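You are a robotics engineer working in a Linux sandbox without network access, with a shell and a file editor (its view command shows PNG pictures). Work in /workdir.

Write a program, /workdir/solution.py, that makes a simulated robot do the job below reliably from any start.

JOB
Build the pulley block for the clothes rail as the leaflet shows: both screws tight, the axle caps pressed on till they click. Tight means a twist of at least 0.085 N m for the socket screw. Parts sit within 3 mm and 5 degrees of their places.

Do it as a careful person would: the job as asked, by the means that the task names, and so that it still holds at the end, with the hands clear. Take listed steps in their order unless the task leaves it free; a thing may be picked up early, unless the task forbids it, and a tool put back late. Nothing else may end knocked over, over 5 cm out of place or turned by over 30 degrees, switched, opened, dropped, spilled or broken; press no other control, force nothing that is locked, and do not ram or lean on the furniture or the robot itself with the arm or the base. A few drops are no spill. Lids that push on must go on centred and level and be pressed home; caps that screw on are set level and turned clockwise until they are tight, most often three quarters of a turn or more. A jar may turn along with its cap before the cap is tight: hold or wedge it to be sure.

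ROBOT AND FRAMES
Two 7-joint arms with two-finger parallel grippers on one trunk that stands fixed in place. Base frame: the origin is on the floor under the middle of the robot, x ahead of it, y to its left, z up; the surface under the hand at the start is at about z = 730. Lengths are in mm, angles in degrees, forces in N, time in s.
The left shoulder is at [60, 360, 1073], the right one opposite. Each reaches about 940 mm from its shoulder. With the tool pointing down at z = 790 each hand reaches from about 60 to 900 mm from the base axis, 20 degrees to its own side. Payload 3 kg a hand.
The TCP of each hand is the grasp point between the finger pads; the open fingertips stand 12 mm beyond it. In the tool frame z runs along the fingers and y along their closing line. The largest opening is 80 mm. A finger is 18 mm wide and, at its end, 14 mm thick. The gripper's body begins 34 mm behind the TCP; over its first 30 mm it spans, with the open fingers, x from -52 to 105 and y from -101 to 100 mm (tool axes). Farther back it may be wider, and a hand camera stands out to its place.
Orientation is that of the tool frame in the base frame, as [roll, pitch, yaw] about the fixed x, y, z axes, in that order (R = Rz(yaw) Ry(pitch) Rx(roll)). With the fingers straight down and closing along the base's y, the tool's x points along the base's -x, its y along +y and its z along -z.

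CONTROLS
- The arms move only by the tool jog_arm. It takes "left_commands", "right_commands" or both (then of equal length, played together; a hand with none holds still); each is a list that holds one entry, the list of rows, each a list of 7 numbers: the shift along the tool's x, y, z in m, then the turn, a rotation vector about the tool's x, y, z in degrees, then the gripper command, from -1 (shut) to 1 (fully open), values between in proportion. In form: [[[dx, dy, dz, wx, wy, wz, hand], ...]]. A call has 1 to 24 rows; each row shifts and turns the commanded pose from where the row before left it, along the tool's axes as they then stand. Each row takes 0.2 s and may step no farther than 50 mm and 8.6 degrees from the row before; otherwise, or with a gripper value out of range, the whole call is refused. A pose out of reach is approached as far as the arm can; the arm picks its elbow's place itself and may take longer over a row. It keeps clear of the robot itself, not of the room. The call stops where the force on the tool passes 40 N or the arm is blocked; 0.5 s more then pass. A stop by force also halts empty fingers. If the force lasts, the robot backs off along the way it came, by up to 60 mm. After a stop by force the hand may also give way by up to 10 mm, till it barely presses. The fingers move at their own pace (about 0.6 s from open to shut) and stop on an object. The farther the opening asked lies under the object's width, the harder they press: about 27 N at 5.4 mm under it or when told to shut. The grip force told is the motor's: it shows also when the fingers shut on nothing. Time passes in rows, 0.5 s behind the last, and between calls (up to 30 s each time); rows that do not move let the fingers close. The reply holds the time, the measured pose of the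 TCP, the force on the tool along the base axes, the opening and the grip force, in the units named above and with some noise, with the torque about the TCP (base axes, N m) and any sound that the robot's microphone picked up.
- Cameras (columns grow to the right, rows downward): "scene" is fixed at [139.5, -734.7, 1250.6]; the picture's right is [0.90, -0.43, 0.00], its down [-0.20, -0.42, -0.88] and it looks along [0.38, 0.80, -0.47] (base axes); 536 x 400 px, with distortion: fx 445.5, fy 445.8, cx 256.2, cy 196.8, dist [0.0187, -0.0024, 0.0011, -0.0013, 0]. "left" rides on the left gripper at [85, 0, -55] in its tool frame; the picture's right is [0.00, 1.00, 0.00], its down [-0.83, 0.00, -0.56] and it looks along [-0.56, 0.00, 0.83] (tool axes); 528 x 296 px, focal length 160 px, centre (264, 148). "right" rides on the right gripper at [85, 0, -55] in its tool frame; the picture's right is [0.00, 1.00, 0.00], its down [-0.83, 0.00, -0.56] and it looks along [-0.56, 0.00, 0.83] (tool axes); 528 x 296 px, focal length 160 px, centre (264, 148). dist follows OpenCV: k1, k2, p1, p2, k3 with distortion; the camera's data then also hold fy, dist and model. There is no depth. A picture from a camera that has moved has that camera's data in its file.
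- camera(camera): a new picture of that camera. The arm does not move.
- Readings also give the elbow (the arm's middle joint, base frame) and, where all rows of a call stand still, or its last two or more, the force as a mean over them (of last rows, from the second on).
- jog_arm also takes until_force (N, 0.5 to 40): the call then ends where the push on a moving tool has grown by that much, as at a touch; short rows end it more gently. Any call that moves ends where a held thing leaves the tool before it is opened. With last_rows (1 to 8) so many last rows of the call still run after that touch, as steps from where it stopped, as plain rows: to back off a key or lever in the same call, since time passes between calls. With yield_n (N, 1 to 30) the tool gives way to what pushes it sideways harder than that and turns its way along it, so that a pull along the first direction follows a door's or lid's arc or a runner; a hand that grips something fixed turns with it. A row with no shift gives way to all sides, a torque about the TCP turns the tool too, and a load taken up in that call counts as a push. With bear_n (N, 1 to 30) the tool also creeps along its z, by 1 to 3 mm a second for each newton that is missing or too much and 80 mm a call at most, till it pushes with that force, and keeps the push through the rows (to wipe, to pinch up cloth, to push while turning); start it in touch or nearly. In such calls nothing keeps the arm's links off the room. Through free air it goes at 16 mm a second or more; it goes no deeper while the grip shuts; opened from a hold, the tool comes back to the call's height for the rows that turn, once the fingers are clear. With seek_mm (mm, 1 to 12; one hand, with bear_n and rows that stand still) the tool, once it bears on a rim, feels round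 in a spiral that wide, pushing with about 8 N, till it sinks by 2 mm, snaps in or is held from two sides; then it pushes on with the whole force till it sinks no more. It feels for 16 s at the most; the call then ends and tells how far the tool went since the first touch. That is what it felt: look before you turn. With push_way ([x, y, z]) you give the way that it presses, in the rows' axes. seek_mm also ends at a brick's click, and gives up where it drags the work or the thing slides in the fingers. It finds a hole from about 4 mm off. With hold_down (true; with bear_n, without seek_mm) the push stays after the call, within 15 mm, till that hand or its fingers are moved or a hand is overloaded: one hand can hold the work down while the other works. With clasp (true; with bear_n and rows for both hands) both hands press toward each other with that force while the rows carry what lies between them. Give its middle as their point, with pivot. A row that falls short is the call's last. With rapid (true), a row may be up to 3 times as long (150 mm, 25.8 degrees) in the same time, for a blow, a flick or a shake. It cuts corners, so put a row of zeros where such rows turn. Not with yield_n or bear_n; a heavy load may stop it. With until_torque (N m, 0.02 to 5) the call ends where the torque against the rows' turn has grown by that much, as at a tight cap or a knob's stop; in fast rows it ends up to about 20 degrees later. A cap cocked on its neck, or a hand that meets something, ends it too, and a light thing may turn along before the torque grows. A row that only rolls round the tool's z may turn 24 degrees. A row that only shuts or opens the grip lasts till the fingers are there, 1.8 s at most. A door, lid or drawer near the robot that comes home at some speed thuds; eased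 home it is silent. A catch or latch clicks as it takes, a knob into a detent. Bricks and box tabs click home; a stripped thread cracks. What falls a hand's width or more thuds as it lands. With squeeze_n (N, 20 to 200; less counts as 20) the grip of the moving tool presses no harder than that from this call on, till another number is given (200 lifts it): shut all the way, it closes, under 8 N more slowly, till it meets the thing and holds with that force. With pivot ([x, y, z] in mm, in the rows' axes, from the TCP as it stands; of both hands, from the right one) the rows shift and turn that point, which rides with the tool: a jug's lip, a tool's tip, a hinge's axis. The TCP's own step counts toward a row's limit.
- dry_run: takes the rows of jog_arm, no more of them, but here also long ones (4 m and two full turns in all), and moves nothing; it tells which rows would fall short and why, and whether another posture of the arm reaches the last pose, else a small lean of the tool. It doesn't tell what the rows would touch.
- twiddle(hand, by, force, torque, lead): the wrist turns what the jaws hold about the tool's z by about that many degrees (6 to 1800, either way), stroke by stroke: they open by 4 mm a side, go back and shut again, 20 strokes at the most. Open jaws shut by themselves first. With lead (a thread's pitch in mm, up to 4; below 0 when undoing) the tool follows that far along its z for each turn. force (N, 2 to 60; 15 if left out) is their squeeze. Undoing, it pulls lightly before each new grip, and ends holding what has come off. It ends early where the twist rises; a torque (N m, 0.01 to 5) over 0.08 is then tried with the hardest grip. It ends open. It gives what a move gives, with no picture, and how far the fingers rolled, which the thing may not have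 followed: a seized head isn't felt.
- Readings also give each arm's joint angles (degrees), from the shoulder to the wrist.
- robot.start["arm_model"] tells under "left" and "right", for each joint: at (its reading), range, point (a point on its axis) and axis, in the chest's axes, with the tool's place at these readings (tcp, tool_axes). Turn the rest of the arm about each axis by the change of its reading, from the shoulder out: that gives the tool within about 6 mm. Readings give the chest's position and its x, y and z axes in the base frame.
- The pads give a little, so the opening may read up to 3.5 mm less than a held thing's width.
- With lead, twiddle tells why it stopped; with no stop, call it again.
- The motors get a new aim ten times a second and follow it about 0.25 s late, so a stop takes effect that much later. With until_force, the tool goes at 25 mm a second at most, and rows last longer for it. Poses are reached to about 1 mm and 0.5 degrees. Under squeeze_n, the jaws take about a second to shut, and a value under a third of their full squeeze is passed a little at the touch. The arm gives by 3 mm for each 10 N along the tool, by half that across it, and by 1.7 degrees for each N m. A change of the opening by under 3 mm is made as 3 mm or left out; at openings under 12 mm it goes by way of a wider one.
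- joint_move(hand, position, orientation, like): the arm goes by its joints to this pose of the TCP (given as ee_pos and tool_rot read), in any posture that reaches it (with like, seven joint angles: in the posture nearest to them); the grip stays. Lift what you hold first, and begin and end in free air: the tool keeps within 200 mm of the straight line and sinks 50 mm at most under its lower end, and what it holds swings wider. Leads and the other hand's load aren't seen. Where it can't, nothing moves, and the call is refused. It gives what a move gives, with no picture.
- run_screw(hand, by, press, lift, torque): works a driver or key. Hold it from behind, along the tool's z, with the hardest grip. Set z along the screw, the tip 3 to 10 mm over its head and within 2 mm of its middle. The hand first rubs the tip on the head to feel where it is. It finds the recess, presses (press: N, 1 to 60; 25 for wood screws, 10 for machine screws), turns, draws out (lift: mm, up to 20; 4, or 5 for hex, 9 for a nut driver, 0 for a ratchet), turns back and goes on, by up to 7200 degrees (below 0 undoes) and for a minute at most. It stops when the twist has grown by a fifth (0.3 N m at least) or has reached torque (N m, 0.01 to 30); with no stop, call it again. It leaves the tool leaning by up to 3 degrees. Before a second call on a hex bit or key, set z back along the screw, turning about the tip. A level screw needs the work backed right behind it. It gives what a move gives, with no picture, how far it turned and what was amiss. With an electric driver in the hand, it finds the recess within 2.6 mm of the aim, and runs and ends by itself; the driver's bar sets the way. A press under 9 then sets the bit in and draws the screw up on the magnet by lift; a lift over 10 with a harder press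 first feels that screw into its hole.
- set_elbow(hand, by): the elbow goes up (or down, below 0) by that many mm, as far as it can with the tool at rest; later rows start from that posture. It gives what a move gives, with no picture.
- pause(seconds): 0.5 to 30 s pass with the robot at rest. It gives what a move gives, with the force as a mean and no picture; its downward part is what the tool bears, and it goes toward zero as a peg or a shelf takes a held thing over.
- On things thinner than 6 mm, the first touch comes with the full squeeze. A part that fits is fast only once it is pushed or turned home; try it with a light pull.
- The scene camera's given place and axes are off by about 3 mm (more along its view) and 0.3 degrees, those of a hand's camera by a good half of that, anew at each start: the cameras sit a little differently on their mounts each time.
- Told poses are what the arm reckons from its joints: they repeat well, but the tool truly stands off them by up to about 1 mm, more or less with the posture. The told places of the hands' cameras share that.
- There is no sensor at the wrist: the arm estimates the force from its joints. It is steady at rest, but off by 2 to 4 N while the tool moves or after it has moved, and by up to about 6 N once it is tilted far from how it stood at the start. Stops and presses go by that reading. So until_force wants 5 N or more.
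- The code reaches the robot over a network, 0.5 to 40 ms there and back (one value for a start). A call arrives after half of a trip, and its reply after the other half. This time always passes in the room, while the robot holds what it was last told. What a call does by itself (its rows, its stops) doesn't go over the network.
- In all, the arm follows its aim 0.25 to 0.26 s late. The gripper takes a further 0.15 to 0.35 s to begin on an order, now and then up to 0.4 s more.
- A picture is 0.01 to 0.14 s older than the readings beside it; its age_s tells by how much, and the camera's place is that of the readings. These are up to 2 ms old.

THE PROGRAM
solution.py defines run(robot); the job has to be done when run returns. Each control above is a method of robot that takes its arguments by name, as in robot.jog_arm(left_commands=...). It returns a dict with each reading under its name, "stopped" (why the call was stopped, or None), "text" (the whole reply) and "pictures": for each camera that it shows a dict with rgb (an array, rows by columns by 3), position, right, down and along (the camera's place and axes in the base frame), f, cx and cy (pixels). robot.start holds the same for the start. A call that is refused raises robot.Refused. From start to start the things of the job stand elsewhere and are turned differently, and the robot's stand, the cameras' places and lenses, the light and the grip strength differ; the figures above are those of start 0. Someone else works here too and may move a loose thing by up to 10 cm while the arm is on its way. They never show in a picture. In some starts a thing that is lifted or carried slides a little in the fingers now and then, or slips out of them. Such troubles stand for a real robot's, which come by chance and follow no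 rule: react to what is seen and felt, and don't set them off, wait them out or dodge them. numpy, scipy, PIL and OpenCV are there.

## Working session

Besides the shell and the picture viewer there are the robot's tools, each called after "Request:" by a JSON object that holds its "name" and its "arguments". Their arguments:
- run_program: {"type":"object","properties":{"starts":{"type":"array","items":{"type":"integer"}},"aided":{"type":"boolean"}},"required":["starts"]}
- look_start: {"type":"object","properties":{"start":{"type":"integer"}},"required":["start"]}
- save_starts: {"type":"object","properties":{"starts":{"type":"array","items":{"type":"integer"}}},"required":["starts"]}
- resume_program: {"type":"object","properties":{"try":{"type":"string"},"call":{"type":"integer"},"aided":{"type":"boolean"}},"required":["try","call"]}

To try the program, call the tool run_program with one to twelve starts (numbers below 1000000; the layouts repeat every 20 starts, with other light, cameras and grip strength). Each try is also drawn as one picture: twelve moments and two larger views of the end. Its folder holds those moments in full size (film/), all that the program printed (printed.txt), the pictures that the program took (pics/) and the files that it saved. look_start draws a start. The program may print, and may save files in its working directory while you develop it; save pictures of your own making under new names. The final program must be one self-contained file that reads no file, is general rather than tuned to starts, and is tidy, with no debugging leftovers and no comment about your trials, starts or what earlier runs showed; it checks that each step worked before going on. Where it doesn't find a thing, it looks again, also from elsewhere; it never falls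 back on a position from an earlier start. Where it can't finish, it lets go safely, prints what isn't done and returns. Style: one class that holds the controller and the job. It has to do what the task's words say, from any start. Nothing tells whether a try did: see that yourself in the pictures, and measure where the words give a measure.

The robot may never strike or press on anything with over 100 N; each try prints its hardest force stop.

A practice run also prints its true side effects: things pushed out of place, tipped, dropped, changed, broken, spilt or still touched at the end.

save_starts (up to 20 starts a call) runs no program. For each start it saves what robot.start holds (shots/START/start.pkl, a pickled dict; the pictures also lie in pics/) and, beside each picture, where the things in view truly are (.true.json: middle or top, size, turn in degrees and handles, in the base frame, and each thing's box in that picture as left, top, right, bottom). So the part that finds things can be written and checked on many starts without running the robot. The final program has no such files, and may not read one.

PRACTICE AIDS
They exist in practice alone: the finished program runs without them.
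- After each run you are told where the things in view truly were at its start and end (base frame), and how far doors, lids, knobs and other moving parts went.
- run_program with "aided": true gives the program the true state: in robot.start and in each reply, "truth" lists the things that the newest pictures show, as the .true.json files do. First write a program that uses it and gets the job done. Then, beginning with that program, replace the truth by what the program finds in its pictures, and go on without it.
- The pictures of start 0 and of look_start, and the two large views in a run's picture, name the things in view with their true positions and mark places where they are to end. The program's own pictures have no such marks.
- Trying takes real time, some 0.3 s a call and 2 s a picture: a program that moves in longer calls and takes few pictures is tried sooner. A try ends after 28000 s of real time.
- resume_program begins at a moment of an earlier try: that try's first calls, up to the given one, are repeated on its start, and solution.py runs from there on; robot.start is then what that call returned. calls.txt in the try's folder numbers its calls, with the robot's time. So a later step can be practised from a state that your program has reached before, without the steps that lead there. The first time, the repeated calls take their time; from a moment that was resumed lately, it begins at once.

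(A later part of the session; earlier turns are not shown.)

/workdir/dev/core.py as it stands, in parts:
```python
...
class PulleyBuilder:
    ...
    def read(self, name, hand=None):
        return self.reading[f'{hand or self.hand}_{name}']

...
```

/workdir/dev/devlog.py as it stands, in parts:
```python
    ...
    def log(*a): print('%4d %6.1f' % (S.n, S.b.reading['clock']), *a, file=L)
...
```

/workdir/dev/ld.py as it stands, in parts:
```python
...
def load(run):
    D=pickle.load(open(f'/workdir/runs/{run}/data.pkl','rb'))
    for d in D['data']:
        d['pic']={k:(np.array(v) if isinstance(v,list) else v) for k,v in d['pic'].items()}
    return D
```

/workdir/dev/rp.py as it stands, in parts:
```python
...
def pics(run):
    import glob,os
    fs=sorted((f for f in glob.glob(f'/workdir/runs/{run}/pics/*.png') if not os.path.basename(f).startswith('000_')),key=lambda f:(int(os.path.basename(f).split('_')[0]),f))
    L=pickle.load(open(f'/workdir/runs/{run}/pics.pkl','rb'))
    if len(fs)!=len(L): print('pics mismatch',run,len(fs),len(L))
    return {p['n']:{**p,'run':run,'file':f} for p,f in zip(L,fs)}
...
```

View /tmp/ax.png

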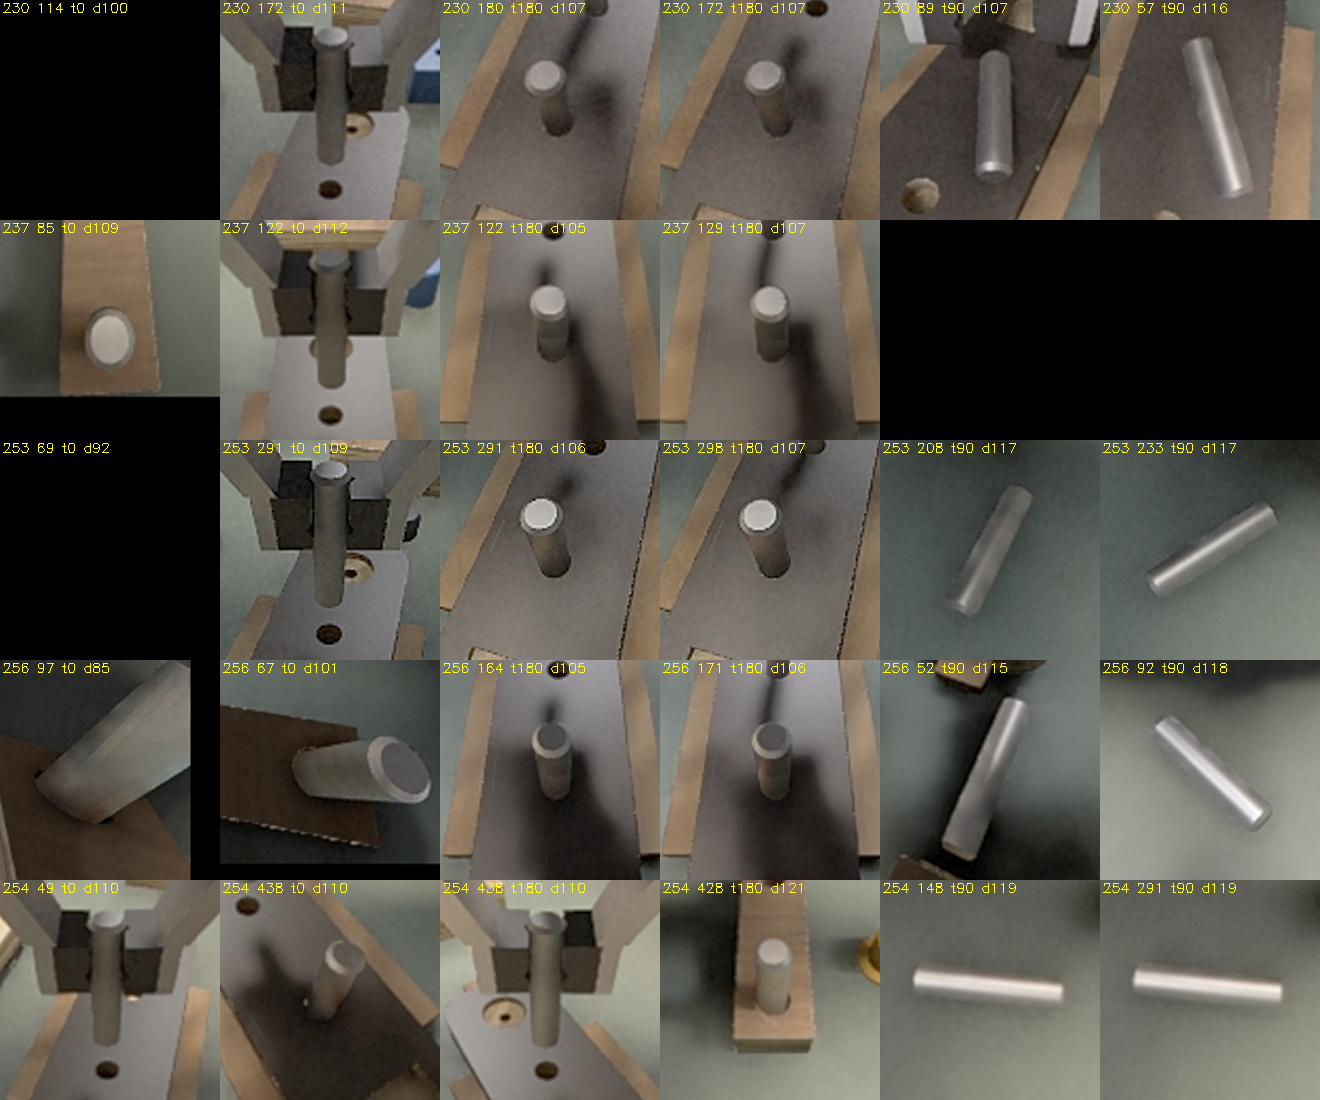

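```bash
cd /workdir; python3 - <<'EOF'
import pickle,glob,os,re,numpy as np
nat=0;runs=0
for d in sorted(glob.glob('runs/0[123]*_start*')):
    if not os.path.exists(d+'/pics.pkl'): continue
    L=open(d+'/log.txt').read(); runs+=1
    ev=[(int(m[1]),'drill' if m[2] else 'NAT') for m in re.finditer(r" *(\d+) +[\d.]+ SNAG RuntimeError\('(DRILL )?the axle slipped",L)]
    if not ev: continue
    P=pickle.load(open(d+'/pics.pkl','rb'))
    for n,k in ev[:1] if ev[0][1]=='drill' else ev:
        r=None
        for p in P:
            if p['n']>n and p['frame'] is not None and r is None:
                for t in p['truth']:
                    q=(np.linalg.inv(p['frame'])@np.r_[t['centre'],1])[:3]
                    if t['name']=='axle' and min(np.hypot(q[0]-x,q[1]-y) for x,y in ((0,25),(0,-25),(-25,166),(-80,166)))>4: r=t['tilt']
        print(d[5:8]+d[13:],k,r,end='; ')
print(runs)
EOF
grep -h -c . /dev/null; grep -l "axle slipped" runs/02[7]_*/printed.txt runs/032_*/printed.txt
```

```text
014t77 NAT 90; 019t128 drill 0; 019t129 drill 90; 019t130 drill 90; 019t131 drill 0; 021t132 drill 0; 021t133 drill 90; 021t134 drill 0; 021t135 drill 0; 021t136 NAT 90; 021t136 drill 90; 021t137 drill 0; 021t138 drill 0; 021t139 drill 0; 021t140 drill 90; 021t141 drill None; 021t142 drill 0; 021t143 drill None; 024t146 NAT 90; 024t148 NAT None; 026t178 NAT 0; 028t193 drill 0; 028t198 NAT None; 028t202 drill 0; 029t209 NAT None; 030t219 drill None; 030t220 drill 0; 030t221 drill 0; 030t223 drill None; 030t224 drill 0; 030t225 drill 0; 030t226 drill 0; 030t227 drill 0; 031t228 drill 90; 031t229 drill 0; 031t230 drill 90; 031t231 drill 90; 031t233 drill 0; 031t234 drill 0; 031t235 drill None; 031t236 drill 0; 031t237 drill 82; 031t238 drill 0; 031t239 drill 82; 033t252 drill 0; 033t253 drill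 82; 033t254 drill 0; 033t255 drill 0; 033t256 drill 90; 033t257 drill 80; 033t258 drill 0; 033t259 drill 0; 033t260 drill None; 033t261 drill 0; 033t262 drill 0; 033t263 drill None; 138
0
```

```bash
cd /workdir; ls dev; wc -l dev/p*.py
```

```text
base0.py
base1.py
build.py
cal.pkl
collect.py
core.py
devlog.py
dr.sh
e1.py
e10.py
e2.py
e3.py
e4.py
e5.py
e6.py
e7.py
e8.py
e9.py
ed.py
hand_ov.py
held.py
ins.py
ld.py
lg.sh
mk_traces.py
mock.py
mont.py
p1.py
p1_old.py
p1_v1.py
p1_v2.py
p1_v3.py
p1_v4.py
p1_v5.py
p1_v6.py
p1_v7.py
p1_v8.py
p1_v9.py
p2.py
p2_v1.py
p2_v2.py
p2_v3.py
p2_v4.py
p2_v5.py
p2_v6.py
p2_v7.py
p2_v8.py
p2_v9.py
p_bench.py
p_hand.py
p_shapes.py
rp.py
shapes.py
shapes_old.py
smoke.py
solution_v9_final.py
t1.py
t_axle.py
t_b3.py
t_b4.py
t_back.py
t_bench.py
t_bench2.py
t_cal.py
t_cal2.py
t_cal3.py
t_cap.py
t_cert.py
t_cheek.py
t_chg.py
t_col.py
t_col2.py
t_det.py
t_drv.py
t_drv2.py
t_drv3.py
t_empty.py
t_gap.py
t_head.py
t_head2.py
t_head3.py
t_head4.py
t_head5.py
t_held.py
t_held2.py
t_held3.py
t_held4.py
t_ins.py
t_lie.py
t_news.py
t_one.py
t_parts.py
t_plan.py
t_push.py
t_rodplan.py
t_sight.py
t_stat.py
t_sup.py
t_sweep.py
t_tilt.py
t_tilt2.py
t_tip.py
t_tipstat.py
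t_tr2.py
t_tr3.py
t_trace.py
t_z.py
tv.py
v_news.py
vt.py
x_cheek.py
x_drill.py
x_drill3.py
x_inhand.py
x_rods.py
x_screw.py
x_state.py
   479 dev/p1.py
   314 dev/p1_old.py
   360 dev/p1_v1.py
   392 dev/p1_v2.py
   409 dev/p1_v3.py
   444 dev/p1_v4.py
   444 dev/p1_v5.py
   450 dev/p1_v6.py
   460 dev/p1_v7.py
   460 dev/p1_v8.py
   471 dev/p1_v9.py
   765 dev/p2.py
   562 dev/p2_v1.py
   627 dev/p2_v2.py
   675 dev/p2_v3.py
   691 dev/p2_v4.py
   701 dev/p2_v5.py
   721 dev/p2_v6.py
   731 dev/p2_v7.py
   733 dev/p2_v8.py
   746 dev/p2_v9.py
    40 dev/p_bench.py
    71 dev/p_hand.py
    74 dev/p_shapes.py
 11820 total
```

```bash
cd /workdir/dev; cat p2.py
```

```text
class PulleyBuilder:
    """Finds the parts with the hand cameras and puts the pulley block together, one hand at a time.

    A thing is a record of its body, its place (None while it is held or missing), the point where it was last
    known to be, its home in a rack and its goal in the block. A RuntimeError is a snag: the step is tried again.
    """

    ATTEMPTS = 10
    REACH = 780
    SURVEY = [(-130, 170, 950), (70, 200, 950), (-40, 340, 960)]
    WIDER_SURVEY = [(-130, 40, 900), (-130, 400, 920), (40, 60, 920), (130, 420, 940)]

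    def __init__(self, robot):
        self.robot = robot
        self.reading = robot.start
        self.hand = 'left'
        self.aim = {hand: self.tool(hand) for hand in SIDES}
        self.opening = {hand: 80 for hand in SIDES}
        self.mount = {hand: np.eye(4) for hand in SIDES}
        self.board_colour = {}
        self.frames = {}
        self.first_views = {}
        self.ground = np.full((1100, 1400), TABLE, np.float32)
        self.things = []
        self.guesses = []
        self.held = None
        self.attempt, self.margin = 0, 3
        self.snapped = False
        self.chance = np.random.default_rng(0)

    # The job

    def build(self):
        steps = [('find the bench and the parts', self.prepare)]
        steps += [(f'fit the {body.name}', self.fit, body, seat) for body, seat in STACK]
        steps += [('fit the upper cheek', self.cover)]
        steps += [('insert a screw', self.fit, SCREW, seat) for seat in SCREW_SEATS]
        steps += [('run a screw in', self.run_in, seat) for seat in SCREW_SEATS]
        steps += [('tighten a screw', self.tighten, seat) for seat in SCREW_SEATS]
        steps += [('put the screwdriver back', self.fit, DRIVER, DRIVER_HOME)]
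        for seat in CAP_SEATS:
            steps += [('set an axle cap on', self.fit, CAP, seat), ('press an axle cap home', self.press, seat)]
        while steps and self.persist(*steps[0]):
            steps.pop(0)
        self.persist('put down what the hand holds', self.let_go)
        self.persist('take the hands away', self.park)
        print('Not done: ' + '; '.join(step[0] for step in steps) if steps else 'The pulley block is built.')

    def persist(self, title, step, *arguments):
        """Try a step until it works; tells whether it did."""
        self.margin = 3
        for self.attempt in range(self.ATTEMPTS):
            try:
                step(*arguments)
                return True
            except (RuntimeError, ValueError, cv2.error, self.robot.Refused) as snag:
                print(f'Trying to {title}: {snag}')
        return False

    def prepare(self):
        self.hand = 'left'
        self.park()
        self.hand = 'right'
        self.find_bench()
        self.calibrate()
        self.use('left')
        self.calibrate()
        self.spot_loose_parts(self.first_views['right'] + self.first_views['left'])

    def fit(self, body, seat):
        """Bring a part of this kind to its seat in the block."""
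        self.let_go()
        spare = [thing for thing in self.things if thing.body is body and thing.goal in (None, seat)]
        thing = min(spare, key=lambda thing: (thing.goal is None, np.linalg.norm(thing.near - self.tool()[:3, 3])))
        thing.goal = seat
        if body.colour == 'steel' and not thing.overview:
            thing.overview = self.overlook(thing)
        if self.fetch(thing, seat):
            self.insert(self.held.target)
            self.check_seated(thing, seat)

    def cover(self):
        """Put the upper cheek on; after a snag, first make sure of the two parts that it rests on."""
        self.let_go()
        cheek = self.thing(UPPER_CHEEK)
        if self.attempt and cheek.place is not None and np.linalg.norm((cheek.near - self.frame()[:3, 3])[:2]) > 80:
            for body, seat in STACK[-2:]:
                self.fit(body, seat)
        self.fit(UPPER_CHEEK, COVER_SEAT)

    def fetch(self, thing, seat):
        """Take a thing so that it can go into a seat, first righting it where needed. False if it sits there already."""
        for _ in range(5):
            views = self.find(thing)
            if thing.seat == seat == thing.goal:
                return False
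            if lean_of(thing.place) < 5 and self.take(thing, self.ways_into(thing, seat, 0 if thing.body.stands else 2.5), views):
                return True
            if thing.level and not thing.body.stands and self.take(thing, self.ways_into(thing, thing.home, 8), views):
                self.insert(self.held.target)
            elif self.take(thing, self.ways_aside(thing), views):
                self.set_down(self.held.target)
            else:
                self.sweep(thing)
        raise RuntimeError(f'the {thing.body.name} does not come to stand upright')

    def check_seated(self, thing, seat):
        place = self.frame() @ pose(seat)
        self.travel(raised(self.tool(), 25))
        views, terrain = [self.picture()], self.terrain(thing)
        fit = confirm(views, thing.body, place, terrain)
        if fit.share < thing.body.clear + 0.05 or not sits_at(views, fit, place, thing.body.play, terrain):
            self.find(thing)
            if thing.seat != seat:
                raise RuntimeError(f'the {thing.body.name} is not in its seat')
        thing.place, thing.seat = place, seat

    def run_in(self, seat):
        """Turn a screw in with the fingertips, in strokes just above the cheek, and feel that its head is down."""
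        head = carry(self.frame(), [*seat[:2], TIGHT_HEAD])
        on_cheek = tool_pose(head + [0, 0, FINGERTIP - 6], easy_yaw(self.hand, head) + 120)
        self.travel(on_cheek, 20)
        self.descend(raised(on_cheek, 6))
        on_cheek = raised(on_cheek, np.clip(self.feel(on_cheek), -2.2, 2.2))
        self.move(raised(on_cheek, 2.2))
        turn = np.array([0, 0, 24 / 360, 0, 0, 24])
        stroke = [[0] * 7] + [[*turn, 0]] * 10 + [[0] * 6 + [20]] + [[*-turn, 20]] * 10
        for _ in range(10):
            if self.jog(stroke):
                raise RuntimeError('the hand was stopped in a stroke')
        self.move(raised(on_cheek, 13))
        self.set_fingers(0)
        if self.feel(raised(on_cheek, 6)) > 1.5:
            raise RuntimeError('the head is not down yet')

    def tighten(self, seat):
        """Set the driver into a screw and turn till the twist is well over what is asked."""
        driver = self.thing(DRIVER)
        if not (self.held and self.held.racked and self.attempt % 4 < 3):
            self.let_go()
            self.fetch(driver, driver.home)
        head = carry(self.frame(), [*seat[:2], TIGHT_HEAD])
        target = pose(head - DRIVER_TIP, heading_of((tool_pose(head, easy_yaw(self.hand, head) + 70) @ self.held.hold)[:, 0]))
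        on_cheek = nudged(target, [*self.frame()[:2, 0] * 14, -6, 0, 0, 0])
        self.travel(on_cheek @ np.linalg.inv(self.held.hold))
        self.note_slide(self.lower(on_cheek, 6, stride=1.2))
        self.screw_down(self.sight(target, 20 + 8 * (self.attempt % 3), slack=0.6 if self.attempt else 1.4))

    def screw_down(self, target):
        """Turn the driver in short strokes: to and fro on the screw's head till its tip sinks into the socket, then on till tight."""
        hold, width, twists = self.held.hold, self.read('width'), [0]
        start = target @ np.linalg.inv(hold)
        self.move(raised(start, 8))
        self.settle(start)
        self.move(raised(start, -5), stride=1, until_force=6)
        for count in range(35):
            miss = carry(target, DRIVER_TIP) - carry(self.tool() @ hold, DRIVER_TIP)
            depth, searching = miss[2], miss[2] < 0.8
            twists.append(0 if searching or count == 0 else self.read('moment')[2])
            tight = 0.8 < depth < 5.5 and (np.mean(twists[-2:]) > (0.28 if depth > 2.5 else 0.4) or abs(self.read('width') - width) > 0.7)
            if tight or depth > 5.5 or (searching and count > 26) or self.strain(self.tool()) == np.inf:
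                break
            stroke = hold @ pose(yaw=12 if searching and 9 <= count < 18 else -12) @ np.linalg.inv(hold)
            steer = np.r_[miss[:2], 0, 0, 0, 0] + hop(count // 4 * (1 + self.attempt % 3))
            self.move(nudged(self.tool() @ stroke, steer * searching), rest=3, bear_n=8)
        self.move(self.tool() @ hold @ pose(yaw=6) @ np.linalg.inv(hold), rest=1)
        if not tight:
            raise RuntimeError('the screw is not tight yet' if 2.5 < depth < 5.5 else 'the driver missed the socket')

    def press(self, seat):
        """Press a cap home with the shut fingers, slowly, till it clicks."""
        top = carry(self.frame(), seat) + [0, 0, 6.5]
        touch = tool_pose(top + [0, 0, FINGERTIP], tool_angles(self.hand, self.tool())[0])
        self.travel(touch, 0)
        self.settle(touch)
        self.move(raised(touch, 2), stride=3, until_force=6)
        self.move(raised(touch, -12), stride=0.7, until_force=32 if self.attempt else 26)
        if not self.snapped and (self.attempt == 0 or self.tool()[2, 3] > touch[2, 3] - 0.5):
            raise RuntimeError('the cap did not click')
        self.snapped = False

    def let_go(self):
        """Put what the hand holds back into its rack or, where that has failed, on a free spot."""
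        if self.held and self.held.racked:
            self.held.racked = False
            self.insert(self.held.origin)
        elif self.held:
            self.set_down(self.ways_down(self.held)[0].target)

    # Handling

    def take(self, thing, ways, views):
        """Grip a thing in the first of some ways that the arm can go; tells whether there was one."""
        way = next((way for way in ways[:12] if self.can_go([way.tool, way.target @ np.linalg.inv(way.hold)])), None)
        if way is None:
            return False
        body, terrain = thing.body, self.terrain(thing)
        self.travel(way.tool, way.opening)
        self.guesses.append(thing.near)
        view = self.picture()
        last = confirm([view], body, thing.place, terrain)
        if last.share < min(0.3, 0.6 * thing.share) or np.linalg.norm(last.place[:3, 3] - thing.place[:3, 3]) > body.play + 1:
            raise RuntimeError(f'the {body.name} is no longer where it was')
        if thing.seat and not body.stands:
            shift = carry(self.frame(), thing.seat) - thing.place[:3, 3]
        else:
            shift = (confirm(views + [view], body, thing.place, terrain, span=1).place - thing.place)[:3, 3] * [1, 1, 0]
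        tool = nudged(way.tool, [*shift, 0, 0, 0])
        self.descend(tool)
        self.set_fingers(0)
        width = self.read('width')
        if width < 3 or (lean_of(thing.place) < 5 and way.width == body.width and not -4 < width - body.width < 1.5):
            self.set_fingers(way.opening)
            raise RuntimeError(f'the fingers closed to {width:.0f} mm on the {body.name}')
        self.guesses.pop()
        miss = np.linalg.inv(self.tool()) @ tool
        hold = pose(miss[:3, 3] * [1, 0, 1], pitch=np.degrees(miss[0, 2])) @ way.hold
        self.held = Record(thing=thing, hold=hold, width=width, opening=way.opening, target=way.target, origin=tool @ way.hold,
                           racked=self.racked(thing))
        thing.place = thing.seat = None
        return True

    def sight(self, target, height=0, slack=np.inf):
        """Look at the held thing above a target: corrects its hold, and gives the target as the cheek under it lies."""
        held, host = self.held, self.thing(UPPER_CHEEK if self.thing(UPPER_CHEEK).seat == COVER_SEAT else LOWER_CHEEK)
        self.travel(raised(target, height) @ np.linalg.inv(held.hold))
        view, place = self.picture(), self.frame() @ pose(host.seat)
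        in_profile = abs(held.hold[2, 2]) > 0.7
        if in_profile and held.thing.body.tip:
            held.hold = fit_tip(view, held.thing.body, self.tool(), held.hold, slack)
        elif in_profile:
            held.hold = fit_held(view, held.thing.body, self.tool(), held.hold)
        if held.thing.body is UPPER_CHEEK or np.linalg.norm((target - place)[:2, 3]) > 80:
            return target
        hide_body(view.clear, view, held.thing.body, self.tool() @ held.hold, 1)
        fit = settle_on_edges([view], host.body, place, [1, 1, 0, 0, 0, 1.5], self.terrain(host))
        trust = 0 if fit.share < 0.3 else 0.5 if host.body is UPPER_CHEEK else 1
        return nudged(target, trust * offset(target, fit.place @ np.linalg.inv(place) @ target))

    def insert(self, target):
        """Put the held thing into a seat and let go of it."""
        body = self.held.thing.body
        if not (self.push_in(self.sight(target)) if body.stands else self.feed(target)):
            raise RuntimeError(f'the {body.name} does not go into its seat')
        self.release()

    def push_in(self, target):
        """Push the held thing down, feeling for the way in where it lands on a rim; tells whether it went in."""
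        if self.lower(target, 6) < 1.8 or self.lower(target, 9) < 1.8:
            return True
        self.jog([[0] * 7] * 3, bear_n=10, seek_mm=3, push_way=(-self.tool()[2, :3]).tolist())
        return self.lower(nudged(target, offset(target, self.tool() @ self.held.hold) * [1, 1, 0, 0, 0, 0]), 9) < 1.8

    def feed(self, target):
        """Peck a rod gently into its hole, as a steady push would tilt it in the fingers; tells whether it went in."""
        depth = -clearance(self.terrain(), self.held.thing.body.rims, target)
        entered = max(depth - 6, depth / 3)
        for count, slack in (4, np.inf), (9, 1.4), (20, 1.4):
            mouth = self.sight(target, depth + 20, slack)
            self.move(raised(mouth, depth + 9) @ np.linalg.inv(self.held.hold))
            place, gap = self.peck(mouth, count, entered)
            if gap < entered:
                return gap < depth / 3 or self.peck(nudged(target, offset(mouth, place)), 12, depth / 3)[1] < depth / 3
            if gap > depth + 1.5:
                self.note_slide(gap - depth)
        return False

    def peck(self, target, count, enough):
        """Try the held rod at and round a pose till it sinks to some height above it; gives the last pose and the least height."""
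        axes, gaps = pose(yaw=tool_angles(self.hand, self.tool())[0]), []
        for index in range(count):
            self.move(raised(self.tool(), 2.5 * (index > 0)))
            place = nudged(target, [*carry(axes, hop(index)[:3] * [1.3, 0.8, 0]), 0, 0, 0])
            gaps.append(self.lower(place, 5 + self.attempt % 3, stride=1))
            if gaps[-1] < enough:
                break
        return place, min(gaps)

    def note_slide(self, gap):
        """Correct the hold of a rod that stands on something while it should still be a gap above it."""
        self.held.hold = np.linalg.inv(self.tool()) @ raised(self.tool() @ self.held.hold, -gap - 0.2)

    def lower(self, target, force, stride=3):
        """Let the held thing down toward a pose till it meets something; gives the height that is left."""
< truncated lines 285-504 >
        views = []
        for x, y, z in stations:
            self.travel(tool_pose(carry(self.frame(), (x, y * SIDES[self.hand], z))))
            views.append(self.picture())
        return views

    def overlook(self, thing):
        """Pictures from four sides of the ground between a rod's home and its goal, by which to tell later where it fell."""
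        self.use('left' if thing.home[1] > 0 else 'right')
        middle, views = carry(self.frame(), np.add(thing.home, thing.goal) / 2), []
        for turn in np.array([120, 40, -40, -120]) * SIDES[self.hand]:
            self.travel(tool_pose([*middle[:2], 875], easy_yaw(self.hand, middle) + turn) @ pose((30, 0, 0)), 24)
            views.append(self.picture())
            hide_body(views[-1].clear, views[-1], thing.body, self.frame() @ pose(thing.home), 2)
        return views

    def search(self, wider):
        """Pictures of the table by both hands: the first ones anew, with stress on what has changed, or from wider round."""
        views = []
        for hand in sorted(SIDES, key=lambda hand: hand != self.hand):
            self.use(hand)
            if wider:
                views += self.survey(self.WIDER_SURVEY)
                continue
            for earlier in self.first_views[hand]:
                self.travel(earlier.tool)
                views.append(self.picture())
                favour_news(views[-1], earlier)
        return views

    def calibrate(self):
        """Learn how the camera sits on the hand and where this arm finds the bench; keeps the pictures of the table."""
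        side, frame = SIDES[self.hand], self.frame()
        views = self.survey(self.SURVEY[::-1])
        for yaw, x in (70 * side, 49), (0, 85), (-90 * side, 49):
            self.travel(tool_pose(carry(frame, (x, 0, 830)), yaw))
            views.append(self.picture())
        self.mount[self.hand], frame = fit_mount(views, frame)
        board = carry(frame, grid(280, 10) * [0.5, 1, 1] + [0, 0, BOARD])
        self.board_colour[self.hand] = colour_of(views[:3], board)
        for view in views:
            view.camera = view.told @ self.mount[self.hand]
            view.colours = colour_maps(view, self.board_colour[self.hand])
        if edge_support(views[3:], UPPER_CHEEK, frame @ pose(CHEEKS[1][1]))[0] < 0.2:
            raise RuntimeError('the pictures of the cheeks do not agree')
        self.frames[self.hand], self.first_views[self.hand] = frame, views[:3]
        self.furnish()

    def candidates(self, views, thing, count, least):
        """Fits of a thing to what the pictures show on the table beside the other things, the best first."""
        body, terrain, area, fits = thing.body, self.terrain(thing), self.area(), []
        known = [other for other in self.things if other is not thing and other.place is not None]
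        area[..., 2] = cv2.erode(heights_at(terrain, area), np.ones((13, 13))) + 8
        for peak in colour_peaks(views, body, area, known, count):
            fit = recognise(best_views(views, peak)[:2], body, peak, terrain, 8)
            if fit.share > least and all(np.linalg.norm(fit.middle - other.near) > 12 for other in known):
                fits.append(fit)
        fits.sort(key=lambda fit: -fit.merit)
        return [fit for index, fit in enumerate(fits) if all(np.linalg.norm(fit.middle - other.middle) > 12 for other in fits[:index])]

    def spot_loose_parts(self, views):
        for body in {body.name: body for body in LOOSE}.values():
            alike = [thing for thing in self.things if thing.body is body]
            for thing, fit in zip(alike, self.candidates(views, alike[0], len(alike) + 6, 0.35)):
                thing.place, thing.near = fit.place, fit.middle

    def find(self, thing):
        """Look closely at a thing where it was last; failing that, search the table for it. Gives the close pictures."""
        untouched, thing.seat = self.racked(thing), None
        fits = [self.inspect(thing, thing.near)]
        fits[0].certain |= untouched and fits[0].seat == thing.home and fits[0].share > 0.28
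        if thing.overview and not (fits[0].certain and (fits[0].seat or fits[0].merit > 5)):
            fits = self.follow_traces(thing, fits[0])
        for scope, tries, least in ('near', 1, 0.3), ('table', 4, 0.15), ('wider', 4, 0.15):
            if not any(fit.certain for fit in fits):
                views = fits[0].views if scope == 'near' else self.search(scope == 'wider')
                for lead in self.candidates(views, thing, 6, least)[:tries]:
                    if not fits[-1].certain:
                        fits.append(self.inspect(thing, lead.middle))
        fit = max(fits, key=lambda fit: fit.merit if fit.certain else fit.share - 0.1 * self.doubts(fit) - 10)
        if not fit.certain:
            fit = self.inspect(thing, fit.middle)
            self.guesses.append(fit.middle)
            if fit.share < 0.25:
                raise RuntimeError(f'the {thing.body.name} is not to be found')
        self.use(fit.hand)
        thing.place, thing.near, thing.seat, thing.level, thing.share = fit.place, fit.middle, fit.seat, fit.level, fit.share
        return fit.views

    def follow_traces(self, thing, fit):
        """A fit of a rod and further ones from where the ground has changed, each credited with the change at its place."""
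        votes, fits = newness(self.overlook(thing), thing.overview, self.guesses), [fit]
        for _ in range(3):
            trace = trace_rod(votes, self.area(), self.terrain(thing), self.chance)
            if trace.votes < 1.3:
                break
            fits.append(self.inspect(thing, trace.middle, trace.axis))
            fits[-1].certain |= fits[-1].share > (0.2 if trace.votes > 2.2 else 0.29) and np.linalg.norm(fits[-1].middle - trace.middle) < 12
            if fits[-1].certain:
                break
            self.guesses.append(trace.middle)
        for fit in fits:
            fit.merit += 1.5 * votes(along_rod(fit.middle, fit.place[:3, 2])).mean()
        return fits

    def inspect(self, thing, point, axis=None):
        """Look at a point from two sides; gives the best fit of a thing there, with the pictures. A likely axis is favoured."""
        body, goal = thing.body, carry(self.frame(), thing.goal or thing.home)
        self.use(min(SIDES, key=lambda hand: reach_to(hand, point) - 40 * (hand == self.hand)
                     + 1000 * (reach_to(hand, goal) > self.REACH - 10) + 2000 * (reach_to(hand, point) > self.REACH - 10)))
        views, terrain, fits = self.look_round(thing, point), self.terrain(thing), []
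        for seat, play in (thing.goal, body.play), (thing.home, max(body.play, 3.5)):
            if seat and np.linalg.norm((carry(self.frame(), seat) - point)[:2]) < 30:
                fits.append(confirm(views, body, self.frame() @ pose(seat), terrain))
                if sits_at(views, fits[-1], self.frame() @ pose(seat), play, terrain):
                    fits[-1].seat = seat
                    fits[-1].merit += 1
        if not any(fit.seat and fit.share > body.clear + 0.13 for fit in fits):
            fits.append(recognise(views, body, point, terrain, 10 if axis is None else 20))
            if axis is not None:
                fits[-1].merit -= 1.1
                fits.append(recognise(views, body, point, terrain, 4, axis))
        fit = max(fits, key=lambda fit: fit.merit)
        fit.views, fit.hand = views, self.hand
        fit.certain = fit.share > (body.clear if fit.seat else body.sure + 0.12 * self.doubts(fit)) and fit.merit > 1.4
        return fit

    def look_round(self, thing, point):
        terrain, stations, views = self.terrain(thing), [], []
        roomy, points = self.airway(), hand_points(0, self.opening[self.hand])
        for yaw, pitch in itertools.product(easy_yaw(self.hand, point) + np.arange(-135, 136, 15), (0, 18)):
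            tool = tool_pose(point, yaw, pitch) @ pose((-35, 0, -30 - min(thing.body.radius, 60)))
            tool = raised(tool, max(0, -clearance(roomy, points, tool)))
            ray = np.linspace(point, carry(tool, CAMERA_IN_HAND), 60)[8:]
            hidden = (heights_at(terrain, ray) > ray[:, 2] + 5).any()
            stations.append((yaw, tool, tool[2, 3] + 200 * hidden + 0.8 * pitch + 2 * self.strain(tool)))
        now = tool_angles(self.hand, self.tool())[0]
        pairs = [pair for pair in itertools.permutations(stations, 2) if 70 < abs(pair[0][0] - pair[1][0]) < 95]
        for _, tool, _ in min(pairs, key=lambda pair: pair[0][2] + pair[1][2] + 0.05 * abs(pair[0][0] - now)):
            self.travel(tool)
            views.append(self.picture())
        return views

    # Moving

    def read(self, name, hand=None):
        return self.reading[f'{hand or self.hand}_{name}']

    def tool(self, hand=None):
        return pose(self.read('ee_pos', hand), *self.read('tool_rot', hand)[::-1])

    def use(self, hand):
        """Change hands. The two arms find the bench in slightly different places, and the map moves along with it."""
        if hand != self.hand:
            self.park()
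            shift, self.hand = self.frames[hand] @ np.linalg.inv(self.frame()), hand
            self.map_ground()
            for thing in self.things:
                thing.near, thing.place = carry(shift, thing.near), None if thing.place is None else shift @ thing.place

    def park(self):
        self.travel(tool_pose((330, 450 * SIDES[self.hand], 1000)))

    def airway(self):
        """The heights over which the hand and its load travel."""
        return np.maximum(widened(self.terrain(), 12), BOARD + 22) + 10

    def course(self, start, end, spacing):
        """Poses on the straight way between two poses, spacing mm or a quarter as many degrees apart."""
        ends = np.array([[*tool[:3, 3], *tool_angles(self.hand, tool)] for tool in (start, end)])
        change = ends[1] - ends[0]
        count = int(max(np.linalg.norm(change[:3]), 4.1 * np.linalg.norm(change[3:])) / spacing) + 1
        return [tool_pose(values[:3], *values[3:]) for values in np.linspace(*ends, count + 1)]

    def travel(self, target, opening=None):
        """Go to a pose, or to the lowest clear point above it, passing just over what stands in the way."""
        opening = self.opening[self.hand] if opening is None else opening
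        airway, points = self.airway(), hand_points(0, max(opening, self.read('width')))
        if self.held:
            points = np.vstack([points, carry(self.held.hold, self.held.thing.body.rims)])
        path = [raised(tool, max(0, -clearance(airway, points, tool))) for tool in self.course(self.tool(), target, 12 if self.held else 16)]
        target = path[-1]
        heights = maximum_filter1d([tool[2, 3] for tool in path], 5)
        heights = np.minimum(np.maximum.accumulate(heights), np.maximum.accumulate(heights[::-1])[::-1])
        path = [raised(tool, height - tool[2, 3]) for tool, height in zip(path, heights)]
        for _ in range(2):
            if self.tool()[2, 3] < heights[0] - 4:
                self.move(path[0])
        self.opening[self.hand] = opening
        stopped = self.jog(self.rows_through(path[2:-1:2] + [path[-1], target], 45) + [[0] * 6 + [opening]])
        if stopped or np.linalg.norm(self.tool()[:3, 3] - target[:3, 3]) > 15:
            self.unwind()
            raise RuntimeError(f'the {self.hand} hand did not get through')

    def unwind(self):
        """Rise, and bring the arm back into the posture that it began with."""
        self.move(raised(self.tool(), 80))
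        self.reading = self.robot.joint_move(hand=self.hand, position=[420, 220 * SIDES[self.hand], 1050], orientation=[180, 0, 180],
                                             like=self.robot.start['arm_model'][self.hand]['at'])
        self.aim[self.hand] = self.tool()

    def settle(self, tool):
        """Bring the hand exactly above a pose."""
        for _ in range(2):
            above = raised(tool, self.aim[self.hand][2, 3] - tool[2, 3])
            if np.linalg.norm(offset(self.aim[self.hand], above)) > 0.5:
                self.move(above)

    def move(self, target, stride=30, rest=0, **options):
        return self.jog(self.rows_through([target], stride) + [[0] * 6 + [self.opening[self.hand]]] * rest, **options)

    def set_fingers(self, opening):
        self.opening[self.hand] = opening
        self.jog([[0] * 6 + [opening]] * 2)

    def rows_through(self, path, stride, swing=8):
        """Rows of a shift (mm), a turn (degrees) and an opening (mm) that lead from here through some poses."""
        rows = []
        for start, end in zip([self.aim[self.hand]] + path, path):
            step = np.linalg.inv(start) @ end
            turn = Rotation.from_matrix(step[:3, :3]).as_rotvec(degrees=True)
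            count = int(max(np.linalg.norm(step[:3, 3]) / stride, np.linalg.norm(turn) / swing)) + 1
            for index in range(count):
                shift = Rotation.from_rotvec(-turn * index / count, degrees=True).apply(step[:3, 3])
                rows.append([*shift / count, *turn / count, self.opening[self.hand]])
        return rows

    def commands(self, rows):
        scaled = np.array(rows) / [1000, 1000, 1000, 1, 1, 1, 40] - [0, 0, 0, 0, 0, 0, 1]
        return {f'{self.hand}_commands': [scaled.tolist()]}

    def can_go(self, poses):
        path = [tool for start, end in zip([self.tool()] + poses, poses) for tool in self.course(start, end, 300)[1:]]
        return 'every row is in reach' in self.robot.dry_run(**self.commands(self.rows_through(path, 1000, 180)))['text']

    def follow_aim(self, rows, exact):
        """Keep track of the commanded pose. The arm scatters about it, so a reading only draws it part of the way."""
        aim = self.aim[self.hand]
        for row in rows:
            aim = aim @ nudged(np.eye(4), row[:6])
        miss = offset(aim, self.tool())
        self.aim[self.hand] = nudged(aim, miss * (0.3 if exact and np.linalg.norm(miss) < 1.8 else 1))

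    def jog(self, rows, **options):
        """Play rows; tells whether something stopped them."""
        for first in range(0, len(rows), 24):
            self.reading = self.robot.jog_arm(**self.commands(rows[first:first + 24]), **options)
            self.follow_aim(rows[first:first + 24], exact=not self.reading['stopped'] and 'bear_n' not in options)
            self.snapped |= 'heard' in self.reading['text'] and 'snap' in self.reading['text']
            if self.held and self.read('width') < 3:
                held, self.held = self.held, None
                held.thing.near = carry(self.tool() @ held.hold, held.thing.body.middle)
                held.thing.near[2] = heights_at(self.terrain(), held.thing.near) + 8
                raise RuntimeError(f'the {held.thing.body.name} slipped from the fingers')
            if self.reading['stopped']:
                return True
        return False


def run(robot):
    PulleyBuilder(robot).build()
```

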